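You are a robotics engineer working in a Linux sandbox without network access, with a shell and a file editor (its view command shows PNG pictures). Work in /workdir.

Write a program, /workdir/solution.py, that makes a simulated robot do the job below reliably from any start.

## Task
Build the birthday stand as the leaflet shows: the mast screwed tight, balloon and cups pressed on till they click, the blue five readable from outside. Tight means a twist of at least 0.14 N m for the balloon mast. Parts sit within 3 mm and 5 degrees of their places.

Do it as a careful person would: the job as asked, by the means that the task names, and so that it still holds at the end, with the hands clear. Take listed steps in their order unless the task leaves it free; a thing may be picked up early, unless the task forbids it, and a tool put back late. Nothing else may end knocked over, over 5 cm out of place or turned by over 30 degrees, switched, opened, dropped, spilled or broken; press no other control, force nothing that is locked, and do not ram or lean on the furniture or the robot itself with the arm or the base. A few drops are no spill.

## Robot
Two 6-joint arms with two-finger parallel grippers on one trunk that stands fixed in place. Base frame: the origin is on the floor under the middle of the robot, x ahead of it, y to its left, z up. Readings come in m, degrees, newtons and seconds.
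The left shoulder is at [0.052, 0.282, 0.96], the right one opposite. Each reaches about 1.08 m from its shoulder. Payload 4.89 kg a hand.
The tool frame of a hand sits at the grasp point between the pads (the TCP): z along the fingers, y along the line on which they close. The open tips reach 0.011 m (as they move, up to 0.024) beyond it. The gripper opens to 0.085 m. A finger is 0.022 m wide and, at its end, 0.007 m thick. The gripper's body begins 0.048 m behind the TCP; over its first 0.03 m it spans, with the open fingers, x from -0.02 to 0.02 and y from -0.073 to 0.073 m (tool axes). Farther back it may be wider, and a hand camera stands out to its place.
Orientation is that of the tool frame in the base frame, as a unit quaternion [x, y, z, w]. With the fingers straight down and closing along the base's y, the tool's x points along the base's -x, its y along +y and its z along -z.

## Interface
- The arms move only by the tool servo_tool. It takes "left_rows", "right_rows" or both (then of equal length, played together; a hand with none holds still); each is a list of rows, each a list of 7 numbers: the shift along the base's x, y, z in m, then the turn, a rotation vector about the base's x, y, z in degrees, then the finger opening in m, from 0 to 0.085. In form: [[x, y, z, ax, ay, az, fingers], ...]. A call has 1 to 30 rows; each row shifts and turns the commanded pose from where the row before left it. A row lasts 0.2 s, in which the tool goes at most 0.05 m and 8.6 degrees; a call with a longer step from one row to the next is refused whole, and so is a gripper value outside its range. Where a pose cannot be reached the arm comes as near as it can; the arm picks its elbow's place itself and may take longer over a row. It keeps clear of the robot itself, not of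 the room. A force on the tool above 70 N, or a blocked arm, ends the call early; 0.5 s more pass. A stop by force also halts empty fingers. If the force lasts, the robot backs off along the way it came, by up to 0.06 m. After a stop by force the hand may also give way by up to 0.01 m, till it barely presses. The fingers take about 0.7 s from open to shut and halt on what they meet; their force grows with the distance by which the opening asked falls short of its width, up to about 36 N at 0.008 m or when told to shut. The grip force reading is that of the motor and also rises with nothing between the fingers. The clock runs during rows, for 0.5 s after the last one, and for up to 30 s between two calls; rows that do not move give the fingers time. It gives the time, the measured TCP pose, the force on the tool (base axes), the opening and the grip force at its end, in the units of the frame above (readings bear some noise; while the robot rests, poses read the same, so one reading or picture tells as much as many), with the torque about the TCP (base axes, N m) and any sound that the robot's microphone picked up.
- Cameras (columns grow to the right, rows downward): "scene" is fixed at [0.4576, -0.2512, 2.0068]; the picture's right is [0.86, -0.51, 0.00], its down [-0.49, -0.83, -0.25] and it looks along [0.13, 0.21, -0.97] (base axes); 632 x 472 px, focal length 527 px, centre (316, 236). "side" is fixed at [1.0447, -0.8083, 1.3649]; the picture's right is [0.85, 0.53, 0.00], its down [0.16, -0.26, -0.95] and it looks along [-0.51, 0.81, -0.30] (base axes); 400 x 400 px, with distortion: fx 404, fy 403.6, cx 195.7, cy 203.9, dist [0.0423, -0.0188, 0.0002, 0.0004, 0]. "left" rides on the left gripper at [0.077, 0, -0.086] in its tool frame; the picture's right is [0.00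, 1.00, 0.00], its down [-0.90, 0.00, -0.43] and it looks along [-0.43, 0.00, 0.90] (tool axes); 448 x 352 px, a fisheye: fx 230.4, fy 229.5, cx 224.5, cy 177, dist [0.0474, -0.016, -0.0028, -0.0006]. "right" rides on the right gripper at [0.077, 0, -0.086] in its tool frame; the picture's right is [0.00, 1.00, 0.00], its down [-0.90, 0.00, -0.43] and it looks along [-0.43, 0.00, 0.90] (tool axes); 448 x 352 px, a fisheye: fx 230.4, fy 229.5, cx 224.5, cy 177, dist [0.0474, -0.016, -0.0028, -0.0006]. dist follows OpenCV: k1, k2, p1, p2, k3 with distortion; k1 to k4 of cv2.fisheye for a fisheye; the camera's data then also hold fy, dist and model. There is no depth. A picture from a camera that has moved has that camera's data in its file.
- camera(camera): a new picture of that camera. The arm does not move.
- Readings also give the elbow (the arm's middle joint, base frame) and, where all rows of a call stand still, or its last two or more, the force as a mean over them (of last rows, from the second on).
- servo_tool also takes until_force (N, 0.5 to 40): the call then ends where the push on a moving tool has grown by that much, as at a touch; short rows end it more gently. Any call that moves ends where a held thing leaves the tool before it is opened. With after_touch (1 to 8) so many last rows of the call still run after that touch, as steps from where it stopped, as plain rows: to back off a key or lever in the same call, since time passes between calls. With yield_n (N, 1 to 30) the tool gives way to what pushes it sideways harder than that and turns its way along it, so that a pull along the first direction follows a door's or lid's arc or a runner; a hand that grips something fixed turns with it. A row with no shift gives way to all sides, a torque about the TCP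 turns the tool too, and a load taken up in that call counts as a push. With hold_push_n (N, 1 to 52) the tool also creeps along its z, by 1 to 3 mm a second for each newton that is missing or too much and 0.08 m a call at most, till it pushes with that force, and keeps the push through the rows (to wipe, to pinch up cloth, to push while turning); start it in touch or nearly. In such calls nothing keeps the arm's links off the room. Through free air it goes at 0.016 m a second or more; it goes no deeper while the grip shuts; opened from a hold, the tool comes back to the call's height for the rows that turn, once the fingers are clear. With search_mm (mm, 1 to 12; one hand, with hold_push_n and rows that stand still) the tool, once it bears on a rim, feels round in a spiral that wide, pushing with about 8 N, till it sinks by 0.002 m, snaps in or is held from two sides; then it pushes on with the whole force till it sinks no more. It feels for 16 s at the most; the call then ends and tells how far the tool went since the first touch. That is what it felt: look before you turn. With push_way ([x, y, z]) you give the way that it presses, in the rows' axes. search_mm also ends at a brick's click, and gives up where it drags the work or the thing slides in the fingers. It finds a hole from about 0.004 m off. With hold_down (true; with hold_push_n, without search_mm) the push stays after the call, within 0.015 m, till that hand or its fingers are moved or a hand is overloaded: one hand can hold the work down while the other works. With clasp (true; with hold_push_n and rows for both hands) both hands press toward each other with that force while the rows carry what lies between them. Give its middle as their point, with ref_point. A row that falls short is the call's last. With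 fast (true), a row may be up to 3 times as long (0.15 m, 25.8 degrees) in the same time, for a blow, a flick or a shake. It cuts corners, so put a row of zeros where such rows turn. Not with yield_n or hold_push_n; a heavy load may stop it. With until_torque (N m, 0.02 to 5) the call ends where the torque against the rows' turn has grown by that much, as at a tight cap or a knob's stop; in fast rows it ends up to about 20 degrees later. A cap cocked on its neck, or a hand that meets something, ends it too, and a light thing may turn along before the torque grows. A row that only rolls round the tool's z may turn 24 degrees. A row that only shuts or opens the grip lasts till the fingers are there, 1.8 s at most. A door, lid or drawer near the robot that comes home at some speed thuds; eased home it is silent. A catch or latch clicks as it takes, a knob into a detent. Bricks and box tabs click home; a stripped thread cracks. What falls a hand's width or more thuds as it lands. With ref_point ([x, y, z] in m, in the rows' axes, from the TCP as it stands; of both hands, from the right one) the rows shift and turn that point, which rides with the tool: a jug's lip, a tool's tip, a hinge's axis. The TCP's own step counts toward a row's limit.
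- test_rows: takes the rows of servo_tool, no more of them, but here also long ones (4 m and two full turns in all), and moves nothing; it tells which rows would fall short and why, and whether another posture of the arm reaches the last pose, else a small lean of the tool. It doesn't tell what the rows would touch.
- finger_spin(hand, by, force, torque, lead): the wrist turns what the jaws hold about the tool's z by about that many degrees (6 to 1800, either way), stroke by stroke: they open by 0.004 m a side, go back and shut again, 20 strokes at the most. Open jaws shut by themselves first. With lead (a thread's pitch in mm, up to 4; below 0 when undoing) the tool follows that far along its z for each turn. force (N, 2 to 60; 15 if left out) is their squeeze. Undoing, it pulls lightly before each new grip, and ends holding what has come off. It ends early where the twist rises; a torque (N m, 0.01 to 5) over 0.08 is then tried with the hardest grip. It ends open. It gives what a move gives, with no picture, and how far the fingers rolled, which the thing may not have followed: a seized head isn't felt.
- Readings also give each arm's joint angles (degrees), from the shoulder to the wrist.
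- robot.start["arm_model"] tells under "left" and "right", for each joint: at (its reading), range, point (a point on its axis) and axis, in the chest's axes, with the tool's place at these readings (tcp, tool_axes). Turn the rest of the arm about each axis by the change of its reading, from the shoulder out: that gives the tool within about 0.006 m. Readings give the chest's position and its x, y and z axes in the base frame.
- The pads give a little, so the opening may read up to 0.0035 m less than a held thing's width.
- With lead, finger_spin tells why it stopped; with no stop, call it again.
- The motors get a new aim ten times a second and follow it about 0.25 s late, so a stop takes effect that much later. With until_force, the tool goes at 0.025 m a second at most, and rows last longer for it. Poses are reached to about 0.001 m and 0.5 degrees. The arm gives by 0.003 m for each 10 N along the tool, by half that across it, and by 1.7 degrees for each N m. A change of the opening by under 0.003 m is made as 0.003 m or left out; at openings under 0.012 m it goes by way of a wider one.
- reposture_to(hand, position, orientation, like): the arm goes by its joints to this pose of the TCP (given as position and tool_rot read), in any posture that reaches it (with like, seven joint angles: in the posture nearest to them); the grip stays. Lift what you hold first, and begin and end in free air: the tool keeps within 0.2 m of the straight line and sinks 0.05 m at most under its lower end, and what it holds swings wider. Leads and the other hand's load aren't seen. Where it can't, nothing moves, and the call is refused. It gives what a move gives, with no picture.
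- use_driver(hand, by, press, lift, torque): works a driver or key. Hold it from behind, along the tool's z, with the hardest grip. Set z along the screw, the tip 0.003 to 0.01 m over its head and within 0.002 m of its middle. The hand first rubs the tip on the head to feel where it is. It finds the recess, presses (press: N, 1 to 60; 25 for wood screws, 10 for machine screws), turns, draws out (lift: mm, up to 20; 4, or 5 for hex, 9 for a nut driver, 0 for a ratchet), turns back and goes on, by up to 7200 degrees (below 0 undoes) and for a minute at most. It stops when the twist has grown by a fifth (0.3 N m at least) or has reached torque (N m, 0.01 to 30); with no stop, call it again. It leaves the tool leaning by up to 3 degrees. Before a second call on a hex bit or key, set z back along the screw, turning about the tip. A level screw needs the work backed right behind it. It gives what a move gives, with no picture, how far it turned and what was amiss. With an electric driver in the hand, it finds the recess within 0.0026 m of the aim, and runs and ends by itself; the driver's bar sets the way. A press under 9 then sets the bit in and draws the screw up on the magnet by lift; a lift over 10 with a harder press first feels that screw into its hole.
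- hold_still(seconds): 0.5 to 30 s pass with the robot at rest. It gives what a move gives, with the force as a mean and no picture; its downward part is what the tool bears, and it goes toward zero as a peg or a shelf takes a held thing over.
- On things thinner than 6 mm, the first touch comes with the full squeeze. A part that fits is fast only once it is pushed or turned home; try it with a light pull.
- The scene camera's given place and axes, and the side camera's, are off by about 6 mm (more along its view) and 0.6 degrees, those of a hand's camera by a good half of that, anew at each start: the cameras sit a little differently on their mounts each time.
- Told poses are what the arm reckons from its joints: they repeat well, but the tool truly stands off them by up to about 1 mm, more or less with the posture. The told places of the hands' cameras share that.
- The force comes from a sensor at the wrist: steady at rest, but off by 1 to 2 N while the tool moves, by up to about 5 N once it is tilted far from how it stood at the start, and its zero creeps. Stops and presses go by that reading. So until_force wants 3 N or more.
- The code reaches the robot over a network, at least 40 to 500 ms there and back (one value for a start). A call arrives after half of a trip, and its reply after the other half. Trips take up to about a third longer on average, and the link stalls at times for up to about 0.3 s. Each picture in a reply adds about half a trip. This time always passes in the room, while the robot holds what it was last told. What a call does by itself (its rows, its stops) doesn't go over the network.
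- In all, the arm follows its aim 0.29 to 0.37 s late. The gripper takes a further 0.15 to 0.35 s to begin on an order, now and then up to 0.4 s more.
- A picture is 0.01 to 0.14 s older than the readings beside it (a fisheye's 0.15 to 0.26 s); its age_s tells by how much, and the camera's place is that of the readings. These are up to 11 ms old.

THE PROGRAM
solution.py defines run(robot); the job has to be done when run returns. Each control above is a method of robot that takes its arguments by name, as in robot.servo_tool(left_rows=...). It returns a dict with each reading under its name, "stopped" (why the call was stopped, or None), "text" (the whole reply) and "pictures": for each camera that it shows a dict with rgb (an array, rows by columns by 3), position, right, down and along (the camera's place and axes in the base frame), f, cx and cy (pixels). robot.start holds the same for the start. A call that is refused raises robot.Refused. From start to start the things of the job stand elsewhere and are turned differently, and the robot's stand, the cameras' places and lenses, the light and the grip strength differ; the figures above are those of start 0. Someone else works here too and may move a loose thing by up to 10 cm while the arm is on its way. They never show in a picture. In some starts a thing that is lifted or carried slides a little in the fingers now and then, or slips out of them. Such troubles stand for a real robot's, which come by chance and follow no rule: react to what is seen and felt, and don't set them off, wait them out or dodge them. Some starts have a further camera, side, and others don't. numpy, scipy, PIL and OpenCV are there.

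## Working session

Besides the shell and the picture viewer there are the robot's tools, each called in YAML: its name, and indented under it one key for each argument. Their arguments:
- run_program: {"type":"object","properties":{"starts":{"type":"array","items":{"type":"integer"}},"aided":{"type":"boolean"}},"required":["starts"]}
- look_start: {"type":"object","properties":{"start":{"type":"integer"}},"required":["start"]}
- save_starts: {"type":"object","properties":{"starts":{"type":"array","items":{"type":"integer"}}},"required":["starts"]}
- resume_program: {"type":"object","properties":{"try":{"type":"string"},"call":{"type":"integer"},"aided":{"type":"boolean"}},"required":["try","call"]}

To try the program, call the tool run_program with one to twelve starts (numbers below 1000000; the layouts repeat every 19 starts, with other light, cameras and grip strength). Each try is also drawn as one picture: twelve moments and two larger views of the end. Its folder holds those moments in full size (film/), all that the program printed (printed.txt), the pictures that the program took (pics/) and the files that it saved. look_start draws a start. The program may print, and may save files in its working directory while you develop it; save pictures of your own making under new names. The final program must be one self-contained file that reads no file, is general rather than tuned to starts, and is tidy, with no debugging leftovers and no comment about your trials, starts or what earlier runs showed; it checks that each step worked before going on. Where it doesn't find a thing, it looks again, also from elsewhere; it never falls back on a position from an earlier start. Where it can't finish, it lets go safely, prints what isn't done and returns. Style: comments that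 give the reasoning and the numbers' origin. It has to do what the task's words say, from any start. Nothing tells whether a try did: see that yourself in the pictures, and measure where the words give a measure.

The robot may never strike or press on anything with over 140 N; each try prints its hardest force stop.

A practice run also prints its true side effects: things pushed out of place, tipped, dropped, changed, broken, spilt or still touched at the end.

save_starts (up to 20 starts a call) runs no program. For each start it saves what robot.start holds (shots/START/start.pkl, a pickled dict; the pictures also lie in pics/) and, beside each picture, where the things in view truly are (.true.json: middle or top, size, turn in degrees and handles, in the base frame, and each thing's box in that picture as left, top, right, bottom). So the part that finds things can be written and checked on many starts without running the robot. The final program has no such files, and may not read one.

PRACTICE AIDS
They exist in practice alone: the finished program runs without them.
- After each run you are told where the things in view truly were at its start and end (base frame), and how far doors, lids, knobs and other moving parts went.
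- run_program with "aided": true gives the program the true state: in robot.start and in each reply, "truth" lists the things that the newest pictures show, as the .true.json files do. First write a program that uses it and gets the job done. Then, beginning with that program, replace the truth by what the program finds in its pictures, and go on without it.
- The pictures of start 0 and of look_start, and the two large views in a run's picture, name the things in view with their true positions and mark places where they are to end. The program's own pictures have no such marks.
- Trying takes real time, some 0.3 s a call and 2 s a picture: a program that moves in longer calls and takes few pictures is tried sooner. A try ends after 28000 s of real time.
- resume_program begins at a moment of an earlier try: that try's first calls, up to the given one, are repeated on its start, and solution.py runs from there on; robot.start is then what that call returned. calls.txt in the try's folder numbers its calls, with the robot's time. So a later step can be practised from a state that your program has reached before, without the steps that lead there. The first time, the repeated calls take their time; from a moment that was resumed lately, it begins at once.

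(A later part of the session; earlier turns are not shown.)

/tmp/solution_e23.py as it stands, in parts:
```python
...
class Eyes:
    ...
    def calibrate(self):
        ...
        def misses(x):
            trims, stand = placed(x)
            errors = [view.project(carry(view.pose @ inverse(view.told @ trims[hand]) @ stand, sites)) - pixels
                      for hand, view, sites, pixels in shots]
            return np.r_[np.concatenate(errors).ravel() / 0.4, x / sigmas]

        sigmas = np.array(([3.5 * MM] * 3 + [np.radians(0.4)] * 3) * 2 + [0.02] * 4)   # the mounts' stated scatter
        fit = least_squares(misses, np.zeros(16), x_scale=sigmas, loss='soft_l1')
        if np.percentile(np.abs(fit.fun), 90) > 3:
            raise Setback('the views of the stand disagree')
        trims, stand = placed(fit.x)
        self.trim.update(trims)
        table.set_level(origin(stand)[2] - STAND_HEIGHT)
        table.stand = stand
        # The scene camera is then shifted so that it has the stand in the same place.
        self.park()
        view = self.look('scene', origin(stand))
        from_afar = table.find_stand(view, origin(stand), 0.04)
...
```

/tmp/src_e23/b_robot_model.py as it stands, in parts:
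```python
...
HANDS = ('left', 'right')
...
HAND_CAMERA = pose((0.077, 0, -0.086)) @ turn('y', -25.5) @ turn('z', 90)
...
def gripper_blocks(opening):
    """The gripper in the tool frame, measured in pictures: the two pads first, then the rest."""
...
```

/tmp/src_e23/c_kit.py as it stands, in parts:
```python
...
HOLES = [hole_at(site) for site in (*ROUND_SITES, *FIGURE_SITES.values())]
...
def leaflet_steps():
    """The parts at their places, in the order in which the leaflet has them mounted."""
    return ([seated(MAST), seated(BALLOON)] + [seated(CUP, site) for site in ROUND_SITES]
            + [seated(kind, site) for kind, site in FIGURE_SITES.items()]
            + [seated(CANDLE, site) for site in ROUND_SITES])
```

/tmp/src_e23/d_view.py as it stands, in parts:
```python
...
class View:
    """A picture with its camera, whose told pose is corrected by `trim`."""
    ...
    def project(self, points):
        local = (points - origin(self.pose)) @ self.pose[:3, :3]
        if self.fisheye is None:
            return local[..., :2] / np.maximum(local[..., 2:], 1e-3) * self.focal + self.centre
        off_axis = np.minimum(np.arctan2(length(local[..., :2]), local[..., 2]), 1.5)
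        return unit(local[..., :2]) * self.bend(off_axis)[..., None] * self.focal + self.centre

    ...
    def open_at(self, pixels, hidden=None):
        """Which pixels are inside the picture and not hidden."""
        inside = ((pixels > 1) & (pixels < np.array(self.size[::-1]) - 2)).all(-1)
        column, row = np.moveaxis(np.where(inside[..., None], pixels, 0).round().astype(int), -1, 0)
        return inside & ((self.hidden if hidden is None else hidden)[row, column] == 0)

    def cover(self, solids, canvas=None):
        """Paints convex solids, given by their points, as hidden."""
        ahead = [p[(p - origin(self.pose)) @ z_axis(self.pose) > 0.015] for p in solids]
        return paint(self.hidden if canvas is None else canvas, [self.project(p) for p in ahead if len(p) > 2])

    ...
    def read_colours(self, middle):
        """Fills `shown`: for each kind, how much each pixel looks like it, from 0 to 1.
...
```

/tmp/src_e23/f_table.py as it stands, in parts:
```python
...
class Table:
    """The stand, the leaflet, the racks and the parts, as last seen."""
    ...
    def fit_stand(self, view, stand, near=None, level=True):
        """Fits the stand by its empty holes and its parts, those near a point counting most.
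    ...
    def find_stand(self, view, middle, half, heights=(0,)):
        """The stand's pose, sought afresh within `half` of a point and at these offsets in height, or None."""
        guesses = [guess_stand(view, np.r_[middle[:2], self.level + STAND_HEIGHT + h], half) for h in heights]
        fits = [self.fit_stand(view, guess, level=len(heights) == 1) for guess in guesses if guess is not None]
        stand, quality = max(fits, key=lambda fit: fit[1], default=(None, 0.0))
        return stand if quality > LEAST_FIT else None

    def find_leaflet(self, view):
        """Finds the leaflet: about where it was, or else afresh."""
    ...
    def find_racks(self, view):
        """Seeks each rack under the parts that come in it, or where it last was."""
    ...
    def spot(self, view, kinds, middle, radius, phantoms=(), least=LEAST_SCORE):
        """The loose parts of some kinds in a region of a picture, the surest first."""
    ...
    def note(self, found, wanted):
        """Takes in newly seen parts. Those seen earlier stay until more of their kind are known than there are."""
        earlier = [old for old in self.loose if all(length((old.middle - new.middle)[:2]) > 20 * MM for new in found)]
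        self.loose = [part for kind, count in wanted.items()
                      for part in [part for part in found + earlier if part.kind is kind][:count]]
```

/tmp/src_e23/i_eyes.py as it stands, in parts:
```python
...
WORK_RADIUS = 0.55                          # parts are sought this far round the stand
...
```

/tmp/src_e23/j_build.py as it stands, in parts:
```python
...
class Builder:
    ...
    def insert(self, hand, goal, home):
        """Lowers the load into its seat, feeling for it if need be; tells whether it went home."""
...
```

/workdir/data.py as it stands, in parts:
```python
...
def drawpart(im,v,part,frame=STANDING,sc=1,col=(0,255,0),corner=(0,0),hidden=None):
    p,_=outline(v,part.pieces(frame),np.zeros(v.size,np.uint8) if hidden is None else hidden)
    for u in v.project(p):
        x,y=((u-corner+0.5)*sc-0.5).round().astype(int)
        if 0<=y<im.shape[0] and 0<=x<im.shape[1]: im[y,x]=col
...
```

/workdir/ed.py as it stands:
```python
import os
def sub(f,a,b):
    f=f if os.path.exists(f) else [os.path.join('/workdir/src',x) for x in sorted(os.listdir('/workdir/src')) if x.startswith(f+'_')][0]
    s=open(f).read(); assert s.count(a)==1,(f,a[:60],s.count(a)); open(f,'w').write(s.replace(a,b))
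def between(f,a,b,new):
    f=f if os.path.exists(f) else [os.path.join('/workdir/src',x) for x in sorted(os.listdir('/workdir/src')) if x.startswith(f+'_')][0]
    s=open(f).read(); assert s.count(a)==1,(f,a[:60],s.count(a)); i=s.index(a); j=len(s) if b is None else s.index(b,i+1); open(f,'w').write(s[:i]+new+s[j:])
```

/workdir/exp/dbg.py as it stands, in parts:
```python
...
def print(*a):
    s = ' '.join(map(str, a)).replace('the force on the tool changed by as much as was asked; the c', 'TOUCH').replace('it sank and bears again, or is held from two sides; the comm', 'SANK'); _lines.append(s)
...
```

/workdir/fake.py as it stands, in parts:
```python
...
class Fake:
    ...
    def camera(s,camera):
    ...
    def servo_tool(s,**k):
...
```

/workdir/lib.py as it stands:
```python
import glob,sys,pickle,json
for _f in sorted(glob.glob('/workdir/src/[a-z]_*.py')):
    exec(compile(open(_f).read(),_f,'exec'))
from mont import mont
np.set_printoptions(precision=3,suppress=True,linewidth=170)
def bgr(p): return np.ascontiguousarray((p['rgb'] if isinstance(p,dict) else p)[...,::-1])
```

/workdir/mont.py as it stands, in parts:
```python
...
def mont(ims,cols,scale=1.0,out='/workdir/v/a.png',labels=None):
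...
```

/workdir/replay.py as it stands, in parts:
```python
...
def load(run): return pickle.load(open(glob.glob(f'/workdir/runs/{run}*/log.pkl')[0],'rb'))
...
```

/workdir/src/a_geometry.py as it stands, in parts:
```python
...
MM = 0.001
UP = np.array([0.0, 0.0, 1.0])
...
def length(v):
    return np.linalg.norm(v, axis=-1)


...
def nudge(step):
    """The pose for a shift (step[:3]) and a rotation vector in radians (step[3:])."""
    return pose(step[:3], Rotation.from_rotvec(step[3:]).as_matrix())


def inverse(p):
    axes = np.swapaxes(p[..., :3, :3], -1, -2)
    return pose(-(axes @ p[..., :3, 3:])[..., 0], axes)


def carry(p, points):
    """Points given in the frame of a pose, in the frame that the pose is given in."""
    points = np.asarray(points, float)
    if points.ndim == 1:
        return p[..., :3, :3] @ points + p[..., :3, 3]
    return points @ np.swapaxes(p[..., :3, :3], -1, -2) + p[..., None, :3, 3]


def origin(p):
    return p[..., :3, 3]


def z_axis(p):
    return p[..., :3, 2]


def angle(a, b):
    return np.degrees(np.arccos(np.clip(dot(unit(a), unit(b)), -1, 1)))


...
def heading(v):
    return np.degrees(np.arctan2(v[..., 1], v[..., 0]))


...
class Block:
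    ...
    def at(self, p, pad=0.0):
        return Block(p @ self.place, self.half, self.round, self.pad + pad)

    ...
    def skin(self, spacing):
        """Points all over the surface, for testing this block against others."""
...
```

```bash
cd /workdir && cat data.py | head -60; cat runs/040_start106/pics/012_left.json; cat mont.py
```

```text
from lib import *
def start(n): return pickle.load(open(f'/workdir/shots/{n}/start.pkl','rb'))
def things(n,cam=None):
    T={}
    for f in sorted(glob.glob(f'/workdir/shots/{n}/pics/*{cam or ""}.true.json')):
        for t in json.load(open(f))['things']: T[(t['name'],tuple(t['centre']))]=t
    return list(T.values())
NAMES={'birthday stand':'stand','birthday candle':'candle','wooden five':'five','wooden heart':'heart','wooden star':'star','candle cup':'cup','balloon mast':'mast','wooden balloon':'balloon'}
def standof(n):
    t=[t for t in things(n) if 'stand' in t['name']][0]
    return pose(np.r_[t['centre'][:2],0.996])@turn('z',t['yaw'])
def startview(n,cam='scene'):
    st=start(n); v=View(st['pictures'][cam])
    for h in HANDS:
        T=pose(st[h+'_position'],Rotation.from_quat(st[h+'_tool_rot']).as_matrix())
        v.cover([b.at(STANDING,0.008 if cam=='scene' else 0.003).corners() for b in arm_blocks(h,joints_for(h,T)[0],0.085)[(6 if cam==h else 0):]])
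    return v
def evid(v,names):
    pal={'balloon':(255,0,200),'five':(255,120,0),'heart':(0,0,255),'candle':(200,170,255),'star':(0,255,0),'cup':(0,160,255),'mast':(255,255,255),'leaflet':(120,120,120),'rack':(40,70,130),'hole':(255,255,0),'mark':(255,255,255)}
    im=np.zeros(v.size+(3,),np.float32)
    for k in names: e=v.shown[k][...,None]; im=im*(1-e)+e*pal[k]
    im[v.hidden>0]=im[v.hidden>0]*0.3+(0,50,0)
    return im.astype(np.uint8)
def drawpart(im,v,part,frame=STANDING,sc=1,col=(0,255,0),corner=(0,0),hidden=None):
    p,_=outline(v,part.pieces(frame),np.zeros(v.size,np.uint8) if hidden is None else hidden)
    for u in v.project(p):
        x,y=((u-corner+0.5)*sc-0.5).round().astype(int)
        if 0<=y<im.shape[0] and 0<=x<im.shape[1]: im[y,x]=col
def crop(v,mid,half,size,parts=(),gamma=1):
    c=np.round(v.project(mid)-half); sc=size/(2*half)
    M=np.array([[sc,0,-c[0]*sc+0.5*sc-0.5],[0,sc,-c[1]*sc+0.5*sc-0.5]]); im=cv2.warpAffine(bgr(v.rgb.astype(np.uint8)),M,(size,size),flags=cv2.INTER_CUBIC)
    for p in parts: drawpart(im,v,p,sc=sc,corner=c)
    return im
{"position": [0.7531, 0.0676, 1.1741], "right": [0.5164, -0.8393, 0.17], "down": [-0.6824, -0.2833, 0.6738], "along": [-0.5173, -0.4641, -0.7191], "f": 230.4, "cx": 224.5, "cy": 177.0, "fy": 229.5, "dist": [0.0474, -0.016, -0.0028, -0.0006], "model": "fisheye", "age_s": 0.224}import sys,cv2,numpy as np
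def mont(ims,cols,scale=1.0,out='/workdir/v/a.png',labels=None):
    ims=[cv2.imread(i) if isinstance(i,str) else i for i in ims]
    ims=[cv2.resize(i,None,fx=scale,fy=scale,interpolation=cv2.INTER_CUBIC if scale>1 else cv2.INTER_AREA) for i in ims]
    h=max(i.shape[0] for i in ims); w=max(i.shape[1] for i in ims)
    rows=-(-len(ims)//cols); M=np.zeros((rows*h,cols*w,3),np.uint8)
    for k,i in enumerate(ims):
        y,x=k//cols*h,k%cols*w
        M[y:y+i.shape[0],x:x+i.shape[1]]=i if i.ndim==3 else i[...,None]
        if labels: cv2.putText(M,str(labels[k]),(x+3,y+14),0,0.5,(0,255,0),1)
    cv2.imwrite(out,M)
if __name__=='__main__':
    mont(sys.argv[3:],int(sys.argv[1]),float(sys.argv[2]),labels=[s.split('/')[-1][:-4] for s in sys.argv[3:]])
```

```bash
cd /workdir && cat > /tmp/t50.py <<'EOF'
# replay the calibration rounds of a plain run from its pictures
import sys; sys.path.insert(0,'/workdir')
from lib import *
def pic(f):
    d=json.load(open(f[:-4]+'.json')); d['rgb']=cv2.imread(f)[...,::-1].copy(); return d
def hv(f,mid,level=0.96):
    v=View(pic(f)); tool=v.told@inverse(HAND_CAMERA)
    v.cover([b.at(tool).skin(15*MM) for b in gripper_blocks(0.085)[:-1]]); v.read_colours(np.r_[mid[:2],level]); return v
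def rounds(run):
    fs=sorted(glob.glob(f'/workdir/runs/{run}/pics/*.png'))[4:]; fs=[f for f in fs if '/000_' not in f]
    out=[]; i=0
    while i+8<len(fs) and 'scene' in fs[i] and all('left' in f for f in fs[i+1:i+5]) and all('right' in f for f in fs[i+5:i+9]):
        out.append(fs[i:i+9]); i+=9
    return out
if __name__=='__main__':
  run=sys.argv[1]; ims=[]; labs=[]
  for R in rounds(run):
    t=Table(0.96); v=View(pic(R[0])); mid=np.array([0.65,0,0]); v.read_colours(np.r_[mid[:2],0.96]); t.stand=t.find_stand(v,mid,0.35); t.find_leaflet(v)
    wanted=collections.Counter(g.kind for g in leaflet_steps()); t.note(t.spot(v,wanted,origin(t.stand),WORK_RADIUS),wanted); t.find_racks(v)
    print('scene',origin(t.stand),heading(t.stand[:3,0]))
    for f in R[1:]:
        v=hv(f,origin(t.stand)); s=t.find_stand(v,origin(t.stand),0.06,np.arange(-24,25,8)*MM)
        im=bgr(v.rgb.astype(np.uint8))
        if s is None: print(f[-13:],None)
        else:
            q=t.fit_stand(v,s,level=False)[1]
            print(f[-13:],origin(s),f'{heading(s[:3,0]):.1f} tilt {angle(z_axis(s),UP):.1f} q {q:.2f}')
            for h in HOLES: drawpart(im,v,h,s)
        ims.append(im); labs.append(f[-13:-4])
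  mont(ims[:16],4,0.8,labels=labs)
EOF
for s in 106 107 108; do echo == $s; python3 /tmp/t50.py 040_start$s; done
```

```text
== 106
scene [ 0.619 -0.052  0.986] -48.56672300804711
/012_left.png [ 0.622 -0.041  1.002] -49.2 tilt 0.3 q 0.95
== 107
scene [0.668 0.031 0.986] -42.81448751759568
/012_left.png [0.676 0.023 0.993] -43.9 tilt 0.5 q 0.96
== 108
scene [ 0.631 -0.025  0.986] -45.060977563919224
/012_left.png [ 0.634 -0.025  0.993] -45.5 tilt 0.2 q 0.96Traceback (most recent call last):
  File "/tmp/t50.py", line 28, in <module>
    for h in HOLES: drawpart(im,v,h,s)
                    ^^^^^^^^
NameError: name 'drawpart' is not defined
Traceback (most recent call last):
  File "/tmp/t50.py", line 28, in <module>
    for h in HOLES: drawpart(im,v,h,s)
                    ^^^^^^^^
NameError: name 'drawpart' is not defined
Traceback (most recent call last):
  File "/tmp/t50.py", line 28, in <module>
    for h in HOLES: drawpart(im,v,h,s)
                    ^^^^^^^^
NameError: name 'drawpart' is not defined
```

```bash
cd /workdir && sed -i 's/^from lib import \*/from data import */' /tmp/t50.py && for s in 107 108 106; do echo == $s; python3 /tmp/t50.py 040_start$s; done
```

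```text
== 107
scene [0.668 0.031 0.986] -42.81448751759568
/012_left.png [0.676 0.023 0.993] -43.9 tilt 0.5 q 0.96
/016_left.png [0.673 0.024 0.994] -43.8 tilt 0.0 q 0.96
/020_left.png [0.673 0.021 0.994] -43.9 tilt 0.1 q 0.94
/024_left.png [0.674 0.019 0.995] -43.8 tilt 0.1 q 0.97
031_right.png [0.674 0.022 0.992] -43.5 tilt 0.1 q 0.93
035_right.png [0.673 0.024 0.991] -43.5 tilt 0.3 q 0.93
039_right.png [0.673 0.025 0.992] -43.6 tilt 0.2 q 0.93
043_right.png [0.673 0.023 0.991] -43.4 tilt 0.3 q 0.95
scene [0.668 0.031 0.986] -42.808894291520645
/055_left.png [0.676 0.023 0.993] -43.8 tilt 0.5 q 0.95
/059_left.png [0.672 0.024 0.995] -43.9 tilt 0.1 q 0.95
/063_left.png [0.673 0.021 0.994] -43.9 tilt 0.1 q 0.94
/067_left.png [0.674 0.019 0.995] -43.8 tilt 0.1 q 0.98
074_right.png [0.674 0.022 0.992] -43.5 tilt 0.1 q 0.92
077_right.png [0.673 0.024 0.991] -43.5 tilt 0.4 q 0.93
081_right.png [0.673 0.026 0.992] -43.6 tilt 0.4 q 0.91
084_right.png [0.672 0.024 0.991] -43.5 tilt 0.4 q 0.93
== 108
scene [ 0.631 -0.025  0.986] -45.060977563919224
/012_left.png [ 0.634 -0.025  0.993] -45.5 tilt 0.2 q 0.96
/016_left.png [ 0.632 -0.027  0.993] -45.3 tilt 0.5 q 0.95
/020_left.png [ 0.636 -0.032  0.994] -45.5 tilt 0.1 q 0.94
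/024_left.png [ 0.639 -0.032  0.994] -45.2 tilt 0.2 q 0.98
031_right.png [ 0.635 -0.027  1.001] -45.0 tilt 0.3 q 0.90
035_right.png [ 0.635 -0.028  0.999] -44.9 tilt 0.2 q 0.94
039_right.png [ 0.631 -0.029  1.   ] -45.1 tilt 0.2 q 0.92
043_right.png [ 0.63  -0.03   0.999] -44.9 tilt 0.1 q 0.96
scene [ 0.631 -0.025  0.986] -45.068000391466256
/055_left.png [ 0.634 -0.025  0.993] -45.4 tilt 0.1 q 0.96
/059_left.png [ 0.632 -0.027  0.993] -45.3 tilt 0.5 q 0.96
/063_left.png [ 0.636 -0.033  0.994] -45.5 tilt 0.1 q 0.93
/067_left.png [ 0.639 -0.032  0.994] -45.2 tilt 0.2 q 0.96
074_right.png [ 0.635 -0.028  1.001] -45.0 tilt 0.3 q 0.91
077_right.png [ 0.635 -0.028  1.   ] -44.9 tilt 0.2 q 0.94
081_right.png [ 0.631 -0.029  0.999] -45.1 tilt 0.1 q 0.93
085_right.png [ 0.632 -0.032  1.   ] -45.0 tilt 0.2 q 0.94
scene [ 0.631 -0.025  0.986] -45.06601806442807
/096_left.png [ 0.634 -0.026  0.993] -45.5 tilt 0.2 q 0.96
/099_left.png [ 0.632 -0.027  0.993] -45.3 tilt 0.5 q 0.95
/103_left.png [ 0.636 -0.033  0.994] -45.5 tilt 0.2 q 0.94
/106_left.png [ 0.639 -0.032  0.994] -45.2 tilt 0.1 q 0.96
112_right.png [ 0.636 -0.028  1.   ] -45.1 tilt 0.4 q 0.92
116_right.png [ 0.635 -0.028  1.   ] -44.9 tilt 0.2 q 0.92
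119_right.png [ 0.63 -0.03  1.  ] -45.1 tilt 0.3 q 0.92
123_right.png [ 0.63  -0.029  0.999] -44.7 tilt 0.2 q 0.93
== 106
scene [ 0.619 -0.052  0.986] -48.56672300804711
/012_left.png [ 0.622 -0.041  1.002] -49.2 tilt 0.3 q 0.95
/016_left.png [ 0.613 -0.047  1.004] -49.0 tilt 0.6 q 0.96
/020_left.png [ 0.613 -0.055  1.002] -49.3 tilt 0.5 q 0.91
/023_left.png [ 0.624 -0.054  1.006] -49.1 tilt 0.3 q 0.95
030_right.png [ 0.619 -0.048  0.995] -49.0 tilt 0.3 q 0.95
035_right.png [ 0.619 -0.053  0.997] -49.0 tilt 0.2 q 0.98
038_right.png [ 0.623 -0.055  0.995] -49.0 tilt 0.3 q 0.94
042_right.png [ 0.626 -0.052  0.996] -49.0 tilt 0.3 q 0.97
scene [ 0.619 -0.052  0.986] -48.5517825227275
/055_left.png [ 0.622 -0.041  1.002] -49.1 tilt 0.3 q 0.95
/059_left.png [ 0.613 -0.047  1.004] -49.1 tilt 0.6 q 0.97
/063_left.png [ 0.613 -0.055  1.002] -49.2 tilt 0.5 q 0.93
/067_left.png [ 0.624 -0.054  1.005] -49.1 tilt 0.2 q 0.96
073_right.png [ 0.619 -0.048  0.995] -49.0 tilt 0.3 q 0.95
077_right.png [ 0.619 -0.053  0.996] -49.0 tilt 0.2 q 0.97
081_right.png [ 0.622 -0.055  0.995] -49.0 tilt 0.3 q 0.94
084_right.png [ 0.626 -0.05   0.996] -49.0 tilt 0.2 q 0.96
scene [ 0.619 -0.052  0.986] -48.56701152872082
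/094_left.png [ 0.622 -0.041  1.002] -49.1 tilt 0.3 q 0.96
/098_left.png [ 0.613 -0.047  1.004] -49.0 tilt 0.6 q 0.96
/101_left.png [ 0.613 -0.055  1.002] -49.2 tilt 0.5 q 0.93
/105_left.png [ 0.624 -0.054  1.006] -49.1 tilt 0.2 q 0.96
111_right.png [ 0.619 -0.048  0.995] -49.1 tilt 0.3 q 0.95
114_right.png [ 0.619 -0.053  0.997] -49.0 tilt 0.2 q 0.97
118_right.png [ 0.622 -0.055  0.995] -49.0 tilt 0.3 q 0.94
121_right.png [ 0.625 -0.052  0.998] -49.0 tilt 0.3 q 0.94
scene [ 0.619 -0.052  0.986] -48.56775132581592
/132_left.png [ 0.622 -0.041  1.002] -49.1 tilt 0.4 q 0.95
/135_left.png [ 0.613 -0.047  1.004] -49.1 tilt 0.6 q 0.97
/139_left.png [ 0.613 -0.055  1.002] -49.3 tilt 0.6 q 0.93
/142_left.png [ 0.624 -0.054  1.006] -49.1 tilt 0.3 q 0.95
148_right.png [ 0.619 -0.048  0.994] -49.1 tilt 0.3 q 0.95
151_right.png [ 0.619 -0.053  0.997] -49.0 tilt 0.2 q 0.97
154_right.png [ 0.622 -0.055  0.995] -49.0 tilt 0.3 q 0.93
158_right.png [ 0.625 -0.053  0.997] -49.0 tilt 0.1 q 0.97
```

```bash
cd /workdir && cat > /tmp/t51.py <<'EOF'
import sys; sys.path.insert(0,'/workdir'); sys.path.insert(0,'/tmp')
from t50 import *
from multiprocessing import Pool
def cal(run):
    R=rounds(run)
    if not R: return run,None
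    R=R[0]
    t=Table(0.96); v=View(pic(R[0])); mid=np.array([0.65,0,0]); v.read_colours(np.r_[mid[:2],0.96]); t.stand=t.find_stand(v,mid,0.35); t.find_leaflet(v)
    shots=[]
    for f in R[1:]:
        view=hv(f,origin(t.stand)); stand=t.find_stand(view,origin(t.stand),0.06,np.arange(-24,25,8)*MM)
        if stand is None: continue
        sites=np.array([origin(h.pose) for h in HOLES]); px=view.project(carry(stand,sites))
        view.rgb=view.log=view.slopes=view.shown=view.faint=None
        shots.append(('left' if 'left' in f else 'right',view,sites[view.open_at(px)],px[view.open_at(px)]))
    return run,(t.stand,shots)
if __name__=='__main__':
    runs=sorted(r.split('/')[-1] for p in ('040','039','027') for r in glob.glob(f'/workdir/runs/{p}_*'))
    with Pool(8) as p: out=dict(p.map(cal,runs))
    pickle.dump({k:(v[0],[(h,vw.__dict__,s,px) for h,vw,s,px in v[1]]) for k,v in out.items() if v},open('/tmp/cal.pkl','wb'))
EOF
nproc; time python3 /tmp/t51.py
cat > /tmp/t52.py <<'EOF'
import sys; sys.path.insert(0,'/workdir')
from data import *
D=pickle.load(open('/tmp/cal.pkl','rb'))
for run,(st0,S) in D.items():
    shots=[]
    for h,d,s,px in S:
        v=View.__new__(View); v.__dict__.update(d); shots.append((h,v,s,px))
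    def placed(x): return dict(zip(HANDS, map(nudge, (x[:6], x[6:12])))), st0 @ nudge([*x[12:15], 0, 0, x[15]])
    def errs(x):
        trims, stand = placed(x)
        return [view.project(carry(view.pose @ inverse(view.told @ trims[hand]) @ stand, sites)) - pixels for hand, view, sites, pixels in shots]
    sigmas = np.array(([3.5 * MM] * 3 + [np.radians(0.4)] * 3) * 2 + [0.02] * 4)
    def misses(x): return np.r_[np.concatenate(errs(x)).ravel() / 0.4, x / sigmas]
    fit = least_squares(misses, np.zeros(16), x_scale=sigmas, loss='soft_l1')
    print(run,len(shots),f'p90 {np.percentile(np.abs(fit.fun),90):.2f}','per view px',np.round([length(e).mean() for e in errs(fit.x)],1),'prior max',f'{np.abs(fit.x/sigmas).max():.1f}','z',f'{origin(placed(fit.x)[1])[2]:.4f}')
EOF
python3 /tmp/t52.py
```

```text
2
027_start60 8 p90 1.01 per view px [0.3 0.3 0.2 0.4 0.3 0.3 0.4 0.5] prior max 0.9 z 0.9965
027_start61 8 p90 1.63 per view px [0.4 0.3 0.5 0.5 1.1 0.3 0.3 0.7] prior max 1.5 z 0.9967
027_start62 8 p90 1.06 per view px [0.3 0.5 0.3 0.3 0.2 0.4 0.3 0.5] prior max 1.4 z 0.9964
027_start63 8 p90 2.47 per view px [0.4 0.4 0.6 0.5 1.3 0.2 0.6 1.6] prior max 1.6 z 0.9973
027_start64 8 p90 1.85 per view px [0.6 0.5 0.6 0.7 1.  0.5 0.4 0.8] prior max 1.0 z 0.9964
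027_start65 8 p90 1.85 per view px [0.5 0.6 0.7 0.5 0.7 0.4 0.4 1.3] prior max 1.5 z 0.9957
027_start66 8 p90 0.87 per view px [0.2 0.4 0.2 0.2 0.3 0.4 0.4 0.1] prior max 0.9 z 0.9963
027_start67 8 p90 2.03 per view px [0.4 0.6 1.  0.9 0.7 0.4 0.6 0.5] prior max 1.4 z 0.9957
039_start80 8 p90 1.13 per view px [0.5 0.3 0.3 0.5 0.3 0.3 0.4 0.4] prior max 0.9 z 0.9961
039_start81 8 p90 1.18 per view px [0.4 0.3 0.4 0.4 0.3 0.5 0.5 0.4] prior max 1.5 z 0.9971
039_start82 8 p90 1.27 per view px [0.3 0.5 0.4 0.4 0.7 0.5 0.3 0.4] prior max 0.8 z 0.9960
039_start83 8 p90 1.55 per view px [0.5 0.4 0.4 0.8 0.7 0.6 0.3 0.4] prior max 0.8 z 0.9967
039_start84 8 p90 1.40 per view px [0.5 0.3 0.4 0.5 0.7 0.4 0.3 1. ] prior max 1.3 z 0.9963
039_start85 8 p90 2.17 per view px [0.8 0.6 0.4 0.9 1.3 0.8 0.5 0.7] prior max 1.2 z 0.9958
039_start86 8 p90 1.59 per view px [0.6 0.4 0.4 0.5 0.8 0.7 0.3 0.8] prior max 1.2 z 0.9960
039_start87 8 p90 1.88 per view px [0.3 0.6 0.4 0.4 1.  0.3 0.5 1.3] prior max 1.4 z 0.9967
039_start88 8 p90 2.36 per view px [1.1 0.5 0.8 0.9 0.9 0.8 0.9 1. ] prior max 3.0 z 0.9970
039_start89 8 p90 1.61 per view px [0.4 0.4 0.4 0.6 0.7 0.3 0.2 1.3] prior max 2.1 z 0.9963
040_start100 8 p90 0.79 per view px [0.4 0.2 0.2 0.2 0.1 0.3 0.3 0.3] prior max 2.1 z 0.9959
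040_start101 8 p90 1.77 per view px [0.8 0.5 0.7 0.4 1.  0.5 0.5 0.7] prior max 2.0 z 0.9961
040_start102 8 p90 2.74 per view px [0.7 0.9 0.9 0.8 1.6 0.9 0.6 1.2] prior max 1.3 z 0.9963
040_start103 8 p90 1.93 per view px [0.8 0.4 0.5 0.6 0.9 0.6 0.3 0.8] prior max 1.0 z 0.9963
040_start104 8 p90 2.47 per view px [0.3 1.  1.2 0.6 1.1 0.3 0.4 0.6] prior max 1.0 z 0.9961
040_start105 8 p90 1.34 per view px [0.6 0.4 0.4 0.6 0.7 0.4 0.4 0.4] prior max 1.6 z 0.9974
040_start106 8 p90 3.26 per view px [0.9 0.7 0.5 0.8 2.1 1.1 1.1 1.3] prior max 2.5 z 0.9966
040_start107 8 p90 3.22 per view px [1.1 0.6 0.9 1.  1.2 0.9 1.3 2.2] prior max 1.4 z 0.9956
040_start108 8 p90 3.05 per view px [0.8 0.8 0.8 1.2 1.5 1.  0.9 1.5] prior max 1.0 z 0.9959
040_start109 8 p90 2.96 per view px [1.1 1.2 1.3 1.2 0.8 0.8 0.4 0.7] prior max 1.0 z 0.9954
real	1m3.600s
user	2m3.699s
sys	0m1.023s
```

```bash
cd /workdir && python3 - <<'EOF'
import sys; sys.path.insert(0,'/workdir')
from ed import *
sub('i',"""        if np.percentile(np.abs(fit.fun), 90) > 3:
""","""        if np.percentile(np.abs(fit.fun), 90) > 8:          # the arms' own errors of 1 mm leave up to about 3
""")
EOF
cat > exp/tight.py <<'EOF'
import numpy as np
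def run(robot):
    s = robot.start
    print(s['text'][:300].replace('\n', ' | ')); print('stopped:', s['stopped'])
    h = min(('left', 'right'), key=lambda h: s[h + '_position'][2])
    def go(rz, n=1):
        return robot.servo_tool(**{h + '_rows': [[0, 0, 0, 0, 0, rz, 0.0]] + [[0, 0, 0, 0, 0, 0, 0.0]] * n})
    def yaws():
        t = robot.camera(camera=h).get('truth', [])
        return [(x['name'][-5:], x['yaw']) for x in t if 'mast' in x['name'] or 'stand' in x['name']]
    go(0); r = go(0, 3); t0 = r[h + '_wrist_torque'][2]
    print('width', r[h + '_gripper_width'], 'T0', r[h + '_wrist_torque'], yaws())
    for i in range(1, 15):
        r = go(-1.0, 2)
        print(i, round(r[h + '_wrist_torque'][2] - t0, 3), yaws())
EOF
cp exp/tight.py solution.py
```

```text
(no output)
```

resume_program:
  try: "040_start103"
  call: 117
  aided: true

```text
start 103: the program ran to its end; ended at 424 s after 31 calls; force stops 0; side effects: bd mast is still touched; picture: runs/041_start103/film.png
truly, at the start (base frame, m): birthday stand middle [0.622, -0.047, 0.989], turned -51.0 degrees; birthday candle middle [0.391, 0.056, 1.021], turned -45.0 degrees; birthday candle middle [0.431, 0.095, 1.021], turned -45.0 degrees; birthday candle middle [0.47, 0.135, 1.021], turned -45.0 degrees; birthday candle middle [0.51, 0.175, 1.021], turned -45.0 degrees; birthday candle middle [0.549, 0.214, 1.021], turned -45.0 degrees; wooden five middle [0.862, -0.064, 1.004], turned 9.0 degrees; wooden heart middle [0.712, -0.232, 1.003], turned -38.0 degrees; wooden star middle [0.743, -0.193, 1.004], turned -38.0 degrees; candle cup middle [0.402, -0.017, 0.985], turned 126.0 degrees; candle cup middle [0.802, 0.057, 0.985], turned -76.0 degrees;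 candle cup middle [0.49, 0.249, 0.985], turned -161.0 degrees; candle cup middle [0.315, 0.045, 0.985], turned -174.0 degrees; candle cup middle [0.609, 0.338, 0.985], turned 1.0 degrees; balloon mast middle [0.705, 0.166, 0.982], turned 164.0 degrees; wooden balloon middle [0.902, -0.175, 0.989], turned -152.0 degrees
truly, at the end (base frame, m): birthday stand middle [0.612, -0.037, 0.989], turned -59.0 degrees; birthday candle middle [0.391, 0.056, 1.021], turned -45.0 degrees; birthday candle middle [0.431, 0.095, 1.021], turned -45.0 degrees; birthday candle middle [0.47, 0.135, 1.021], turned -45.0 degrees; birthday candle middle [0.51, 0.175, 1.021], turned -45.0 degrees; birthday candle middle [0.549, 0.214, 1.021], turned -45.0 degrees; wooden five middle [0.862, -0.064, 1.004], turned 9.0 degrees; wooden heart middle [0.712, -0.232, 1.003], turned -38.0 degrees; wooden star middle [0.743, -0.193, 1.004], turned -38.0 degrees; candle cup middle [0.402, -0.017, 0.985], turned 126.0 degrees; candle cup middle [0.802, 0.057, 0.985], turned -76.0 degrees; candle cup middle [0.49, 0.249, 0.985], turned -161.0 degrees; candle cup middle [0.315, 0.045, 0.985], turned -174.0 degrees; candle cup middle [0.609, 0.338, 0.985], turned 1.0 degrees; balloon mast middle [0.612, -0.037, 1.052], turned 165.0 degrees; wooden balloon middle [0.902, -0.175, 0.989], turned -152.0 degrees
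t: 399.0 | left_position: [0.4132, 0.4686, 1.3247] | left_tool_rot: [-0.261, 0.965, -0.001, 0.0] | left_force: [0.7, -0.1, 1.0] | left_mean force: [0.63, -0.1, 0.91] | left_wrist_torque: [0.03, 0.11, 0.0] | left_gripper_width: 0.0853 | left_grip_force: 0.1 | left_joint angles: [-30.0, -14.9, 0.0, 74.9, 60.0, 89.9, 
stopped: the twist at the wrist rose to the torque asked for
width 0.0136 T0 [-0.01, 0.03, -0.04] [('stand', -59.0), (' mast', 165.0)]
1 0.22 [('stand', -59.0), (' mast', 165.0)]
2 0.2 [('stand', -59.0), (' mast', 165.0)]
3 0.21 [('stand', -59.0), (' mast', 165.0)]
4 0.21 [('stand', -59.0), (' mast', 165.0)]
5 0.18 [('stand', -59.0), (' mast', 165.0)]
6 0.2 [('stand', -59.0), (' mast', 165.0)]
7 0.19 [('stand', -59.0), (' mast', 165.0)]
8 0.19 [('stand', -59.0), (' mast', 165.0)]
9 0.19 [('stand', -59.0), (' mast', 165.0)]
10 0.18 [('stand', -59.0), (' mast', 165.0)]
11 0.16 [('stand', -59.0), (' mast', 165.0)]
12 0.13 [('stand', -59.0), (' mast', 165.0)]
13 0.13 [('stand', -59.0), (' mast', 165.0)]
14 0.12 [('stand', -59.0), (' mast', 165.0)]
```

resume_program:
  try: "040_start101"
  call: 105
  aided: true

```text
start 101: the program ran to its end; ended at 307 s after 31 calls; force stops 0; side effects: bd mast is still touched; picture: runs/042_start101/film.png
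truly, at the start (base frame, m): birthday stand middle [0.635, -0.03, 0.989], turned -45.0 degrees; birthday candle middle [0.408, 0.042, 1.021], turned -42.0 degrees; birthday candle middle [0.445, 0.084, 1.021], turned -42.0 degrees; birthday candle middle [0.482, 0.126, 1.021], turned -42.0 degrees; birthday candle middle [0.52, 0.168, 1.021], turned -42.0 degrees; birthday candle middle [0.557, 0.209, 1.021], turned -42.0 degrees; wooden five middle [0.574, -0.18, 1.004], turned -2.0 degrees; wooden heart middle [0.723, -0.237, 1.003], turned -50.0 degrees; wooden star middle [0.761, -0.205, 1.004], turned -50.0 degrees; candle cup middle [0.691, 0.15, 0.985], turned -145.0 degrees; candle cup middle [0.567, 0.3, 0.985], turned 91.0 degrees; candle cup middle [0.609, 0.21, 0.989], turned -31.0 degrees; candle cup middle [0.39, -0.02, 0.985], turned -87.0 degrees; candle cup middle [0.752, 0.079, 0.985], turned -88.0 degrees; balloon mast middle [0.908, -0.014, 0.982], turned 68.0 degrees; wooden balloon middle [0.876, -0.128, 0.989], turned 22.0 degrees
truly, at the end (base frame, m): birthday stand middle [0.632, -0.03, 0.989], turned -46.0 degrees; birthday candle middle [0.408, 0.042, 1.021], turned -42.0 degrees; birthday candle middle [0.445, 0.084, 1.021], turned -42.0 degrees; birthday candle middle [0.482, 0.126, 1.021], turned -42.0 degrees; birthday candle middle [0.52, 0.168, 1.021], turned -42.0 degrees; birthday candle middle [0.557, 0.209, 1.021], turned -42.0 degrees; wooden five middle [0.574, -0.18, 1.004], turned -2.0 degrees; wooden heart middle [0.723, -0.237, 1.003], turned -50.0 degrees; wooden star middle [0.761, -0.205, 1.004], turned -50.0 degrees; candle cup middle [0.691, 0.15, 0.985], turned -145.0 degrees; candle cup middle [0.567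, 0.3, 0.985], turned 91.0 degrees; candle cup middle [0.609, 0.21, 0.989], turned -31.0 degrees; candle cup middle [0.39, -0.02, 0.985], turned -87.0 degrees; candle cup middle [0.752, 0.079, 0.985], turned -88.0 degrees; balloon mast middle [0.632, -0.03, 1.052], turned -138.0 degrees; wooden balloon middle [0.876, -0.128, 0.989], turned 22.0 degrees
t: 283.5 | left_position: [0.6321, -0.03, 1.0934] | left_tool_rot: [0.077, 0.997, -0.002, 0.008] | left_force: [-0.3, 1.0, -0.2] | left_mean force: [-0.23, 0.77, -0.26] | left_wrist_torque: [-0.16, -0.03, -0.02] | left_gripper_width: 0.0216 | left_grip_force: 0.0 | left_joint angles: [27.6, 31.1, 0.0, 57.4, 89.5, 9
stopped: the twist at the wrist rose to the torque asked for
width 0.0137 T0 [-0.11, 0.0, -0.01] [('stand', -46.0), (' mast', -138.0)]
1 0.16 [('stand', -46.0), (' mast', -138.0)]
2 0.16 [('stand', -46.0), (' mast', -138.0)]
3 0.15 [('stand', -46.0), (' mast', -138.0)]
4 0.14 [('stand', -46.0), (' mast', -138.0)]
5 0.15 [('stand', -46.0), (' mast', -138.0)]
6 0.14 [('stand', -46.0), (' mast', -138.0)]
7 0.12 [('stand', -46.0), (' mast', -138.0)]
8 0.12 [('stand', -46.0), (' mast', -138.0)]
9 0.12 [('stand', -46.0), (' mast', -138.0)]
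10 0.11 [('stand', -46.0), (' mast', -138.0)]
11 0.11 [('stand', -46.0), (' mast', -138.0)]
12 0.1 [('stand', -46.0), (' mast', -138.0)]
13 0.1 [('stand', -46.0), (' mast', -138.0)]
14 0.07 [('stand', -46.0), (' mast', -138.0)]
```

```bash
cd /workdir && cat > exp/tight.py <<'EOF'
import numpy as np
def run(robot):
    s = robot.start
    h = min(('left', 'right'), key=lambda h: s[h + '_position'][2])
    def go(rz, w=0.0, n=2):
        return robot.servo_tool(**{h + '_rows': [[0, 0, 0, 0, 0, rz, w]] + [[0, 0, 0, 0, 0, 0, w]] * n})[h + '_wrist_torque'][2]
    def yaw():
        t = {x['name'][-4:]: x['yaw'] for x in robot.camera(camera=h).get('truth', [])}
        return t['mast'] - t['tand']
    zero = go(0, 0.022, 3); y0 = yaw(); out = []
    for k in range(3):
        go(0); pre = go(0); ts = [go(-0.7) - zero for _ in range(5)]
        out.append(f'pre {pre - zero:.2f} max {max(ts):.2f} turned {y0 - yaw():.0f}')
        go(0, 0.022); go(-8, 0.022)
    print(s['stopped'][-24:], '|', '; '.join(out))
EOF
cp exp/tight.py solution.py
```

```text
(no output)
```

resume_program:
  try: "040_start100"
  call: 91
  aided: true

```text
start 100: the program ran to its end; ended at 322 s after 32 calls; force stops 0; side effects: none; picture: runs/043_start100/film.png
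truly, at the start (base frame, m): birthday stand middle [0.692, 0.051, 0.989], turned -45.0 degrees; birthday candle middle [0.462, 0.127, 1.021], turned -45.0 degrees; birthday candle middle [0.501, 0.166, 1.021], turned -45.0 degrees; birthday candle middle [0.541, 0.206, 1.021], turned -45.0 degrees; birthday candle middle [0.581, 0.245, 1.021], turned -45.0 degrees; birthday candle middle [0.62, 0.285, 1.021], turned -45.0 degrees; wooden five middle [0.85, 0.107, 1.004], turned 57.0 degrees; wooden heart middle [0.76, -0.139, 1.003], turned -54.0 degrees; wooden star middle [0.801, -0.109, 1.004], turned -54.0 degrees; candle cup middle [0.525, -0.002, 0.985], turned 96.0 degrees; candle cup middle [0.576, -0.047, 0.985], turned 53.0 degrees; candle cup middle [0.696, 0.299, 0.985], turned 143.0 degrees; candle cup middle [0.404, 0.159, 0.985], turned -87.0 degrees; candle cup middle [0.523, 0.291, 0.985], turned 118.0 degrees; balloon mast middle [1.005, -0.029, 0.982], turned -50.0 degrees; wooden balloon middle [0.906, -0.088, 0.989], turned 151.0 degrees
truly, at the end (base frame, m): birthday stand middle [0.691, 0.053, 0.989], turned -45.0 degrees; birthday candle middle [0.462, 0.127, 1.021], turned -45.0 degrees; birthday candle middle [0.501, 0.166, 1.021], turned -45.0 degrees; birthday candle middle [0.541, 0.206, 1.021], turned -45.0 degrees; birthday candle middle [0.581, 0.245, 1.021], turned -45.0 degrees; birthday candle middle [0.62, 0.285, 1.021], turned -45.0 degrees; wooden five middle [0.85, 0.107, 1.004], turned 57.0 degrees; wooden heart middle [0.76, -0.139, 1.003], turned -54.0 degrees; wooden star middle [0.801, -0.109, 1.004], turned -54.0 degrees; candle cup middle [0.525, -0.002, 0.985], turned 96.0 degrees; candle cup middle [0.576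, -0.047, 0.985], turned 53.0 degrees; candle cup middle [0.696, 0.299, 0.985], turned 143.0 degrees; candle cup middle [0.404, 0.159, 0.985], turned -87.0 degrees; candle cup middle [0.523, 0.291, 0.985], turned 118.0 degrees; balloon mast middle [0.691, 0.053, 1.052], turned 92.0 degrees; wooden balloon middle [0.906, -0.088, 0.989], turned 151.0 degrees
 to the torque asked for | pre 0.00 max 0.20 turned 0; pre 0.00 max 0.12 turned 0; pre -0.04 max 0.09 turned 0
```

resume_program:
  try: "040_start102"
  call: 113
  aided: true

```text
start 102: the program ran to its end; ended at 318 s after 32 calls; force stops 0; side effects: none; picture: runs/044_start102/film.png
truly, at the start (base frame, m): birthday stand middle [0.704, -0.041, 0.989], turned -43.0 degrees; birthday candle middle [0.462, 0.056, 1.021], turned -45.0 degrees; birthday candle middle [0.501, 0.095, 1.021], turned -45.0 degrees; birthday candle middle [0.541, 0.135, 1.021], turned -45.0 degrees; birthday candle middle [0.581, 0.175, 1.021], turned -45.0 degrees; birthday candle middle [0.62, 0.214, 1.021], turned -45.0 degrees; wooden five middle [0.838, -0.273, 1.004], turned -157.0 degrees; wooden heart middle [0.877, -0.124, 1.003], turned -49.0 degrees; wooden star middle [0.915, -0.091, 1.004], turned -49.0 degrees; candle cup middle [0.501, 0.016, 0.99], turned -45.0 degrees; candle cup middle [0.511, 0.187, 0.985], turned 122.0 degrees; candle cup middle [0.765, 0.176, 0.985], turned 156.0 degrees; candle cup middle [0.422, 0.113, 0.985], turned -13.0 degrees; candle cup middle [0.443, -0.007, 0.985], turned 20.0 degrees; balloon mast middle [0.86, 0.053, 0.982], turned 70.0 degrees; wooden balloon middle [0.929, -0.276, 0.989], turned -111.0 degrees
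truly, at the end (base frame, m): birthday stand middle [0.704, -0.04, 0.989], turned -42.0 degrees; birthday candle middle [0.462, 0.056, 1.021], turned -45.0 degrees; birthday candle middle [0.501, 0.095, 1.021], turned -45.0 degrees; birthday candle middle [0.541, 0.135, 1.021], turned -45.0 degrees; birthday candle middle [0.581, 0.175, 1.021], turned -45.0 degrees; birthday candle middle [0.62, 0.214, 1.021], turned -45.0 degrees; wooden five middle [0.838, -0.273, 1.004], turned -157.0 degrees; wooden heart middle [0.877, -0.124, 1.003], turned -49.0 degrees; wooden star middle [0.915, -0.091, 1.004], turned -49.0 degrees; candle cup middle [0.501, 0.016, 0.99], turned -45.0 degrees; candle cup middle [0.511, 0.187, 0.985], turned 122.0 degrees; candle cup middle [0.765, 0.176, 0.985], turned 156.0 degrees; candle cup middle [0.422, 0.113, 0.985], turned -13.0 degrees; candle cup middle [0.443, -0.007, 0.985], turned 20.0 degrees; balloon mast middle [0.704, -0.04, 1.052], turned 38.0 degrees; wooden balloon middle [0.929, -0.276, 0.989], turned -111.0 degrees
 to the torque asked for | pre 0.05 max 0.18 turned 0; pre -0.01 max 0.08 turned 0; pre -0.02 max 0.14 turned 0
```

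resume_program:
  try: "040_start104"
  call: 157
  aided: true

```text
start 104: the program ran to its end; ended at 442 s after 32 calls; force stops 0; side effects: none; picture: runs/045_start104/film.png
truly, at the start (base frame, m): birthday stand middle [0.636, -0.038, 0.989], turned -47.0 degrees; birthday candle middle [0.413, 0.046, 1.021], turned -42.0 degrees; birthday candle middle [0.45, 0.088, 1.021], turned -42.0 degrees; birthday candle middle [0.488, 0.13, 1.021], turned -42.0 degrees; birthday candle middle [0.525, 0.172, 1.021], turned -42.0 degrees; birthday candle middle [0.562, 0.214, 1.021], turned -42.0 degrees; wooden five middle [0.898, -0.202, 1.004], turned 82.0 degrees; wooden heart middle [0.778, -0.17, 1.003], turned -46.0 degrees; wooden star middle [0.814, -0.135, 1.004], turned -46.0 degrees; candle cup middle [0.378, 0.122, 0.985], turned 36.0 degrees; candle cup middle [0.459, 0.195, 0.985], turned -11.0 degrees; candle cup middle [0.467, -0.09, 0.985], turned -161.0 degrees; candle cup middle [0.356, 0.01, 0.985], turned 71.0 degrees; candle cup middle [0.628, 0.256, 0.985], turned -179.0 degrees; balloon mast middle [0.787, -0.268, 0.982], turned 162.0 degrees; wooden balloon middle [0.886, -0.099, 0.989], turned 157.0 degrees
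truly, at the end (base frame, m): birthday stand middle [0.636, -0.039, 0.989], turned -47.0 degrees; birthday candle middle [0.413, 0.046, 1.021], turned -42.0 degrees; birthday candle middle [0.45, 0.088, 1.021], turned -42.0 degrees; birthday candle middle [0.488, 0.13, 1.021], turned -42.0 degrees; birthday candle middle [0.525, 0.172, 1.021], turned -42.0 degrees; birthday candle middle [0.562, 0.214, 1.021], turned -42.0 degrees; wooden five middle [0.898, -0.202, 1.004], turned 82.0 degrees; wooden heart middle [0.778, -0.17, 1.003], turned -46.0 degrees; wooden star middle [0.814, -0.135, 1.004], turned -46.0 degrees; candle cup middle [0.378, 0.122, 0.985], turned 36.0 degrees; candle cup middle [0.459, 0.195, 0.985], turned -11.0 degrees; candle cup middle [0.467, -0.09, 0.985], turned -161.0 degrees; candle cup middle [0.356, 0.01, 0.985], turned 71.0 degrees; candle cup middle [0.628, 0.256, 0.985], turned -179.0 degrees; balloon mast middle [0.636, -0.039, 1.052], turned 77.0 degrees; wooden balloon middle [0.886, -0.099, 0.989], turned 157.0 degrees
 to the torque asked for | pre -0.01 max 0.20 turned 0; pre 0.01 max 0.20 turned 0; pre -0.02 max 0.08 turned 0
```

resume_program:
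  try: "040_start105"
  call: 89
  aided: true

```text
start 105: the program ran to its end; ended at 292 s after 32 calls; force stops 0; side effects: none; picture: runs/046_start105/film.png
truly, at the start (base frame, m): birthday stand middle [0.645, -0.027, 0.989], turned -51.0 degrees; birthday candle middle [0.391, 0.056, 1.021], turned -45.0 degrees; birthday candle middle [0.431, 0.095, 1.021], turned -45.0 degrees; birthday candle middle [0.47, 0.135, 1.021], turned -45.0 degrees; birthday candle middle [0.51, 0.175, 1.021], turned -45.0 degrees; birthday candle middle [0.549, 0.214, 1.021], turned -45.0 degrees; wooden five middle [0.513, -0.115, 1.004], turned 137.0 degrees; wooden heart middle [0.721, -0.217, 1.003], turned -50.0 degrees; wooden star middle [0.759, -0.185, 1.004], turned -50.0 degrees; candle cup middle [0.379, 0.124, 0.985], turned -135.0 degrees; candle cup middle [0.442, -0.063, 0.985], turned -174.0 degrees; candle cup middle [0.633, 0.234, 0.985], turned -85.0 degrees; candle cup middle [0.47, 0.218, 0.985], turned -173.0 degrees; candle cup middle [0.683, 0.191, 0.985], turned -12.0 degrees; balloon mast middle [0.873, -0.284, 0.982], turned -146.0 degrees; wooden balloon middle [0.867, -0.125, 0.989], turned 47.0 degrees
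truly, at the end (base frame, m): birthday stand middle [0.645, -0.028, 0.989], turned -52.0 degrees; birthday candle middle [0.391, 0.056, 1.021], turned -45.0 degrees; birthday candle middle [0.431, 0.095, 1.021], turned -45.0 degrees; birthday candle middle [0.47, 0.135, 1.021], turned -45.0 degrees; birthday candle middle [0.51, 0.175, 1.021], turned -45.0 degrees; birthday candle middle [0.549, 0.214, 1.021], turned -45.0 degrees; wooden five middle [0.513, -0.115, 1.004], turned 137.0 degrees; wooden heart middle [0.721, -0.217, 1.003], turned -50.0 degrees; wooden star middle [0.759, -0.185, 1.004], turned -50.0 degrees; candle cup middle [0.379, 0.124, 0.985], turned -135.0 degrees; candle cup middle [0.442, -0.063, 0.985], turned -174.0 degrees; candle cup middle [0.633, 0.234, 0.985], turned -85.0 degrees; candle cup middle [0.47, 0.218, 0.985], turned -173.0 degrees; candle cup middle [0.683, 0.191, 0.985], turned -12.0 degrees; balloon mast middle [0.645, -0.028, 1.052], turned 138.0 degrees; wooden balloon middle [0.867, -0.125, 0.989], turned 47.0 degrees
 to the torque asked for | pre 0.02 max 0.19 turned 0; pre -0.01 max 0.24 turned 3; pre -0.02 max 0.15 turned 3
```

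resume_program:
  try: "040_start106"
  call: 189
  aided: true

```text
start 106: the program ran to its end; ended at 526 s after 32 calls; force stops 0; side effects: none; picture: runs/047_start106/film.png
truly, at the start (base frame, m): birthday stand middle [0.621, -0.05, 0.989], turned -49.0 degrees; birthday candle middle [0.401, 0.051, 1.021], turned -45.0 degrees; birthday candle middle [0.44, 0.091, 1.021], turned -45.0 degrees; birthday candle middle [0.48, 0.13, 1.021], turned -45.0 degrees; birthday candle middle [0.52, 0.169, 1.021], turned -45.0 degrees; birthday candle middle [0.56, 0.209, 1.021], turned -45.0 degrees; wooden five middle [0.771, -0.308, 1.004], turned 66.0 degrees; wooden heart middle [0.729, -0.239, 1.003], turned -46.0 degrees; wooden star middle [0.764, -0.204, 1.004], turned -46.0 degrees; candle cup middle [0.508, 0.245, 0.985], turned -54.0 degrees; candle cup middle [0.414, -0.013, 0.989], turned 48.0 degrees; candle cup middle [0.423, 0.156, 0.985], turned -133.0 degrees; candle cup middle [0.766, 0.054, 0.985], turned -33.0 degrees; candle cup middle [0.694, 0.269, 0.985], turned 141.0 degrees; balloon mast middle [0.888, -0.205, 0.982], turned 10.0 degrees; wooden balloon middle [0.814, -0.118, 0.989], turned 27.0 degrees
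truly, at the end (base frame, m): birthday stand middle [0.621, -0.05, 0.989], turned -49.0 degrees; birthday candle middle [0.401, 0.051, 1.021], turned -45.0 degrees; birthday candle middle [0.44, 0.091, 1.021], turned -45.0 degrees; birthday candle middle [0.48, 0.13, 1.021], turned -45.0 degrees; birthday candle middle [0.52, 0.169, 1.021], turned -45.0 degrees; birthday candle middle [0.56, 0.209, 1.021], turned -45.0 degrees; wooden five middle [0.771, -0.308, 1.004], turned 66.0 degrees; wooden heart middle [0.729, -0.239, 1.003], turned -46.0 degrees; wooden star middle [0.764, -0.204, 1.004], turned -46.0 degrees; candle cup middle [0.508, 0.245, 0.985], turned -54.0 degrees; candle cup middle [0.414, -0.013, 0.989], turned 48.0 degrees; candle cup middle [0.423, 0.156, 0.985], turned -133.0 degrees; candle cup middle [0.766, 0.054, 0.985], turned -33.0 degrees; candle cup middle [0.694, 0.269, 0.985], turned 141.0 degrees; balloon mast middle [0.621, -0.05, 1.052], turned -9.0 degrees; wooden balloon middle [0.814, -0.118, 0.989], turned 27.0 degrees
 to the torque asked for | pre -0.02 max 0.18 turned 0; pre 0.00 max 0.10 turned 0; pre 0.00 max 0.14 turned 0
```

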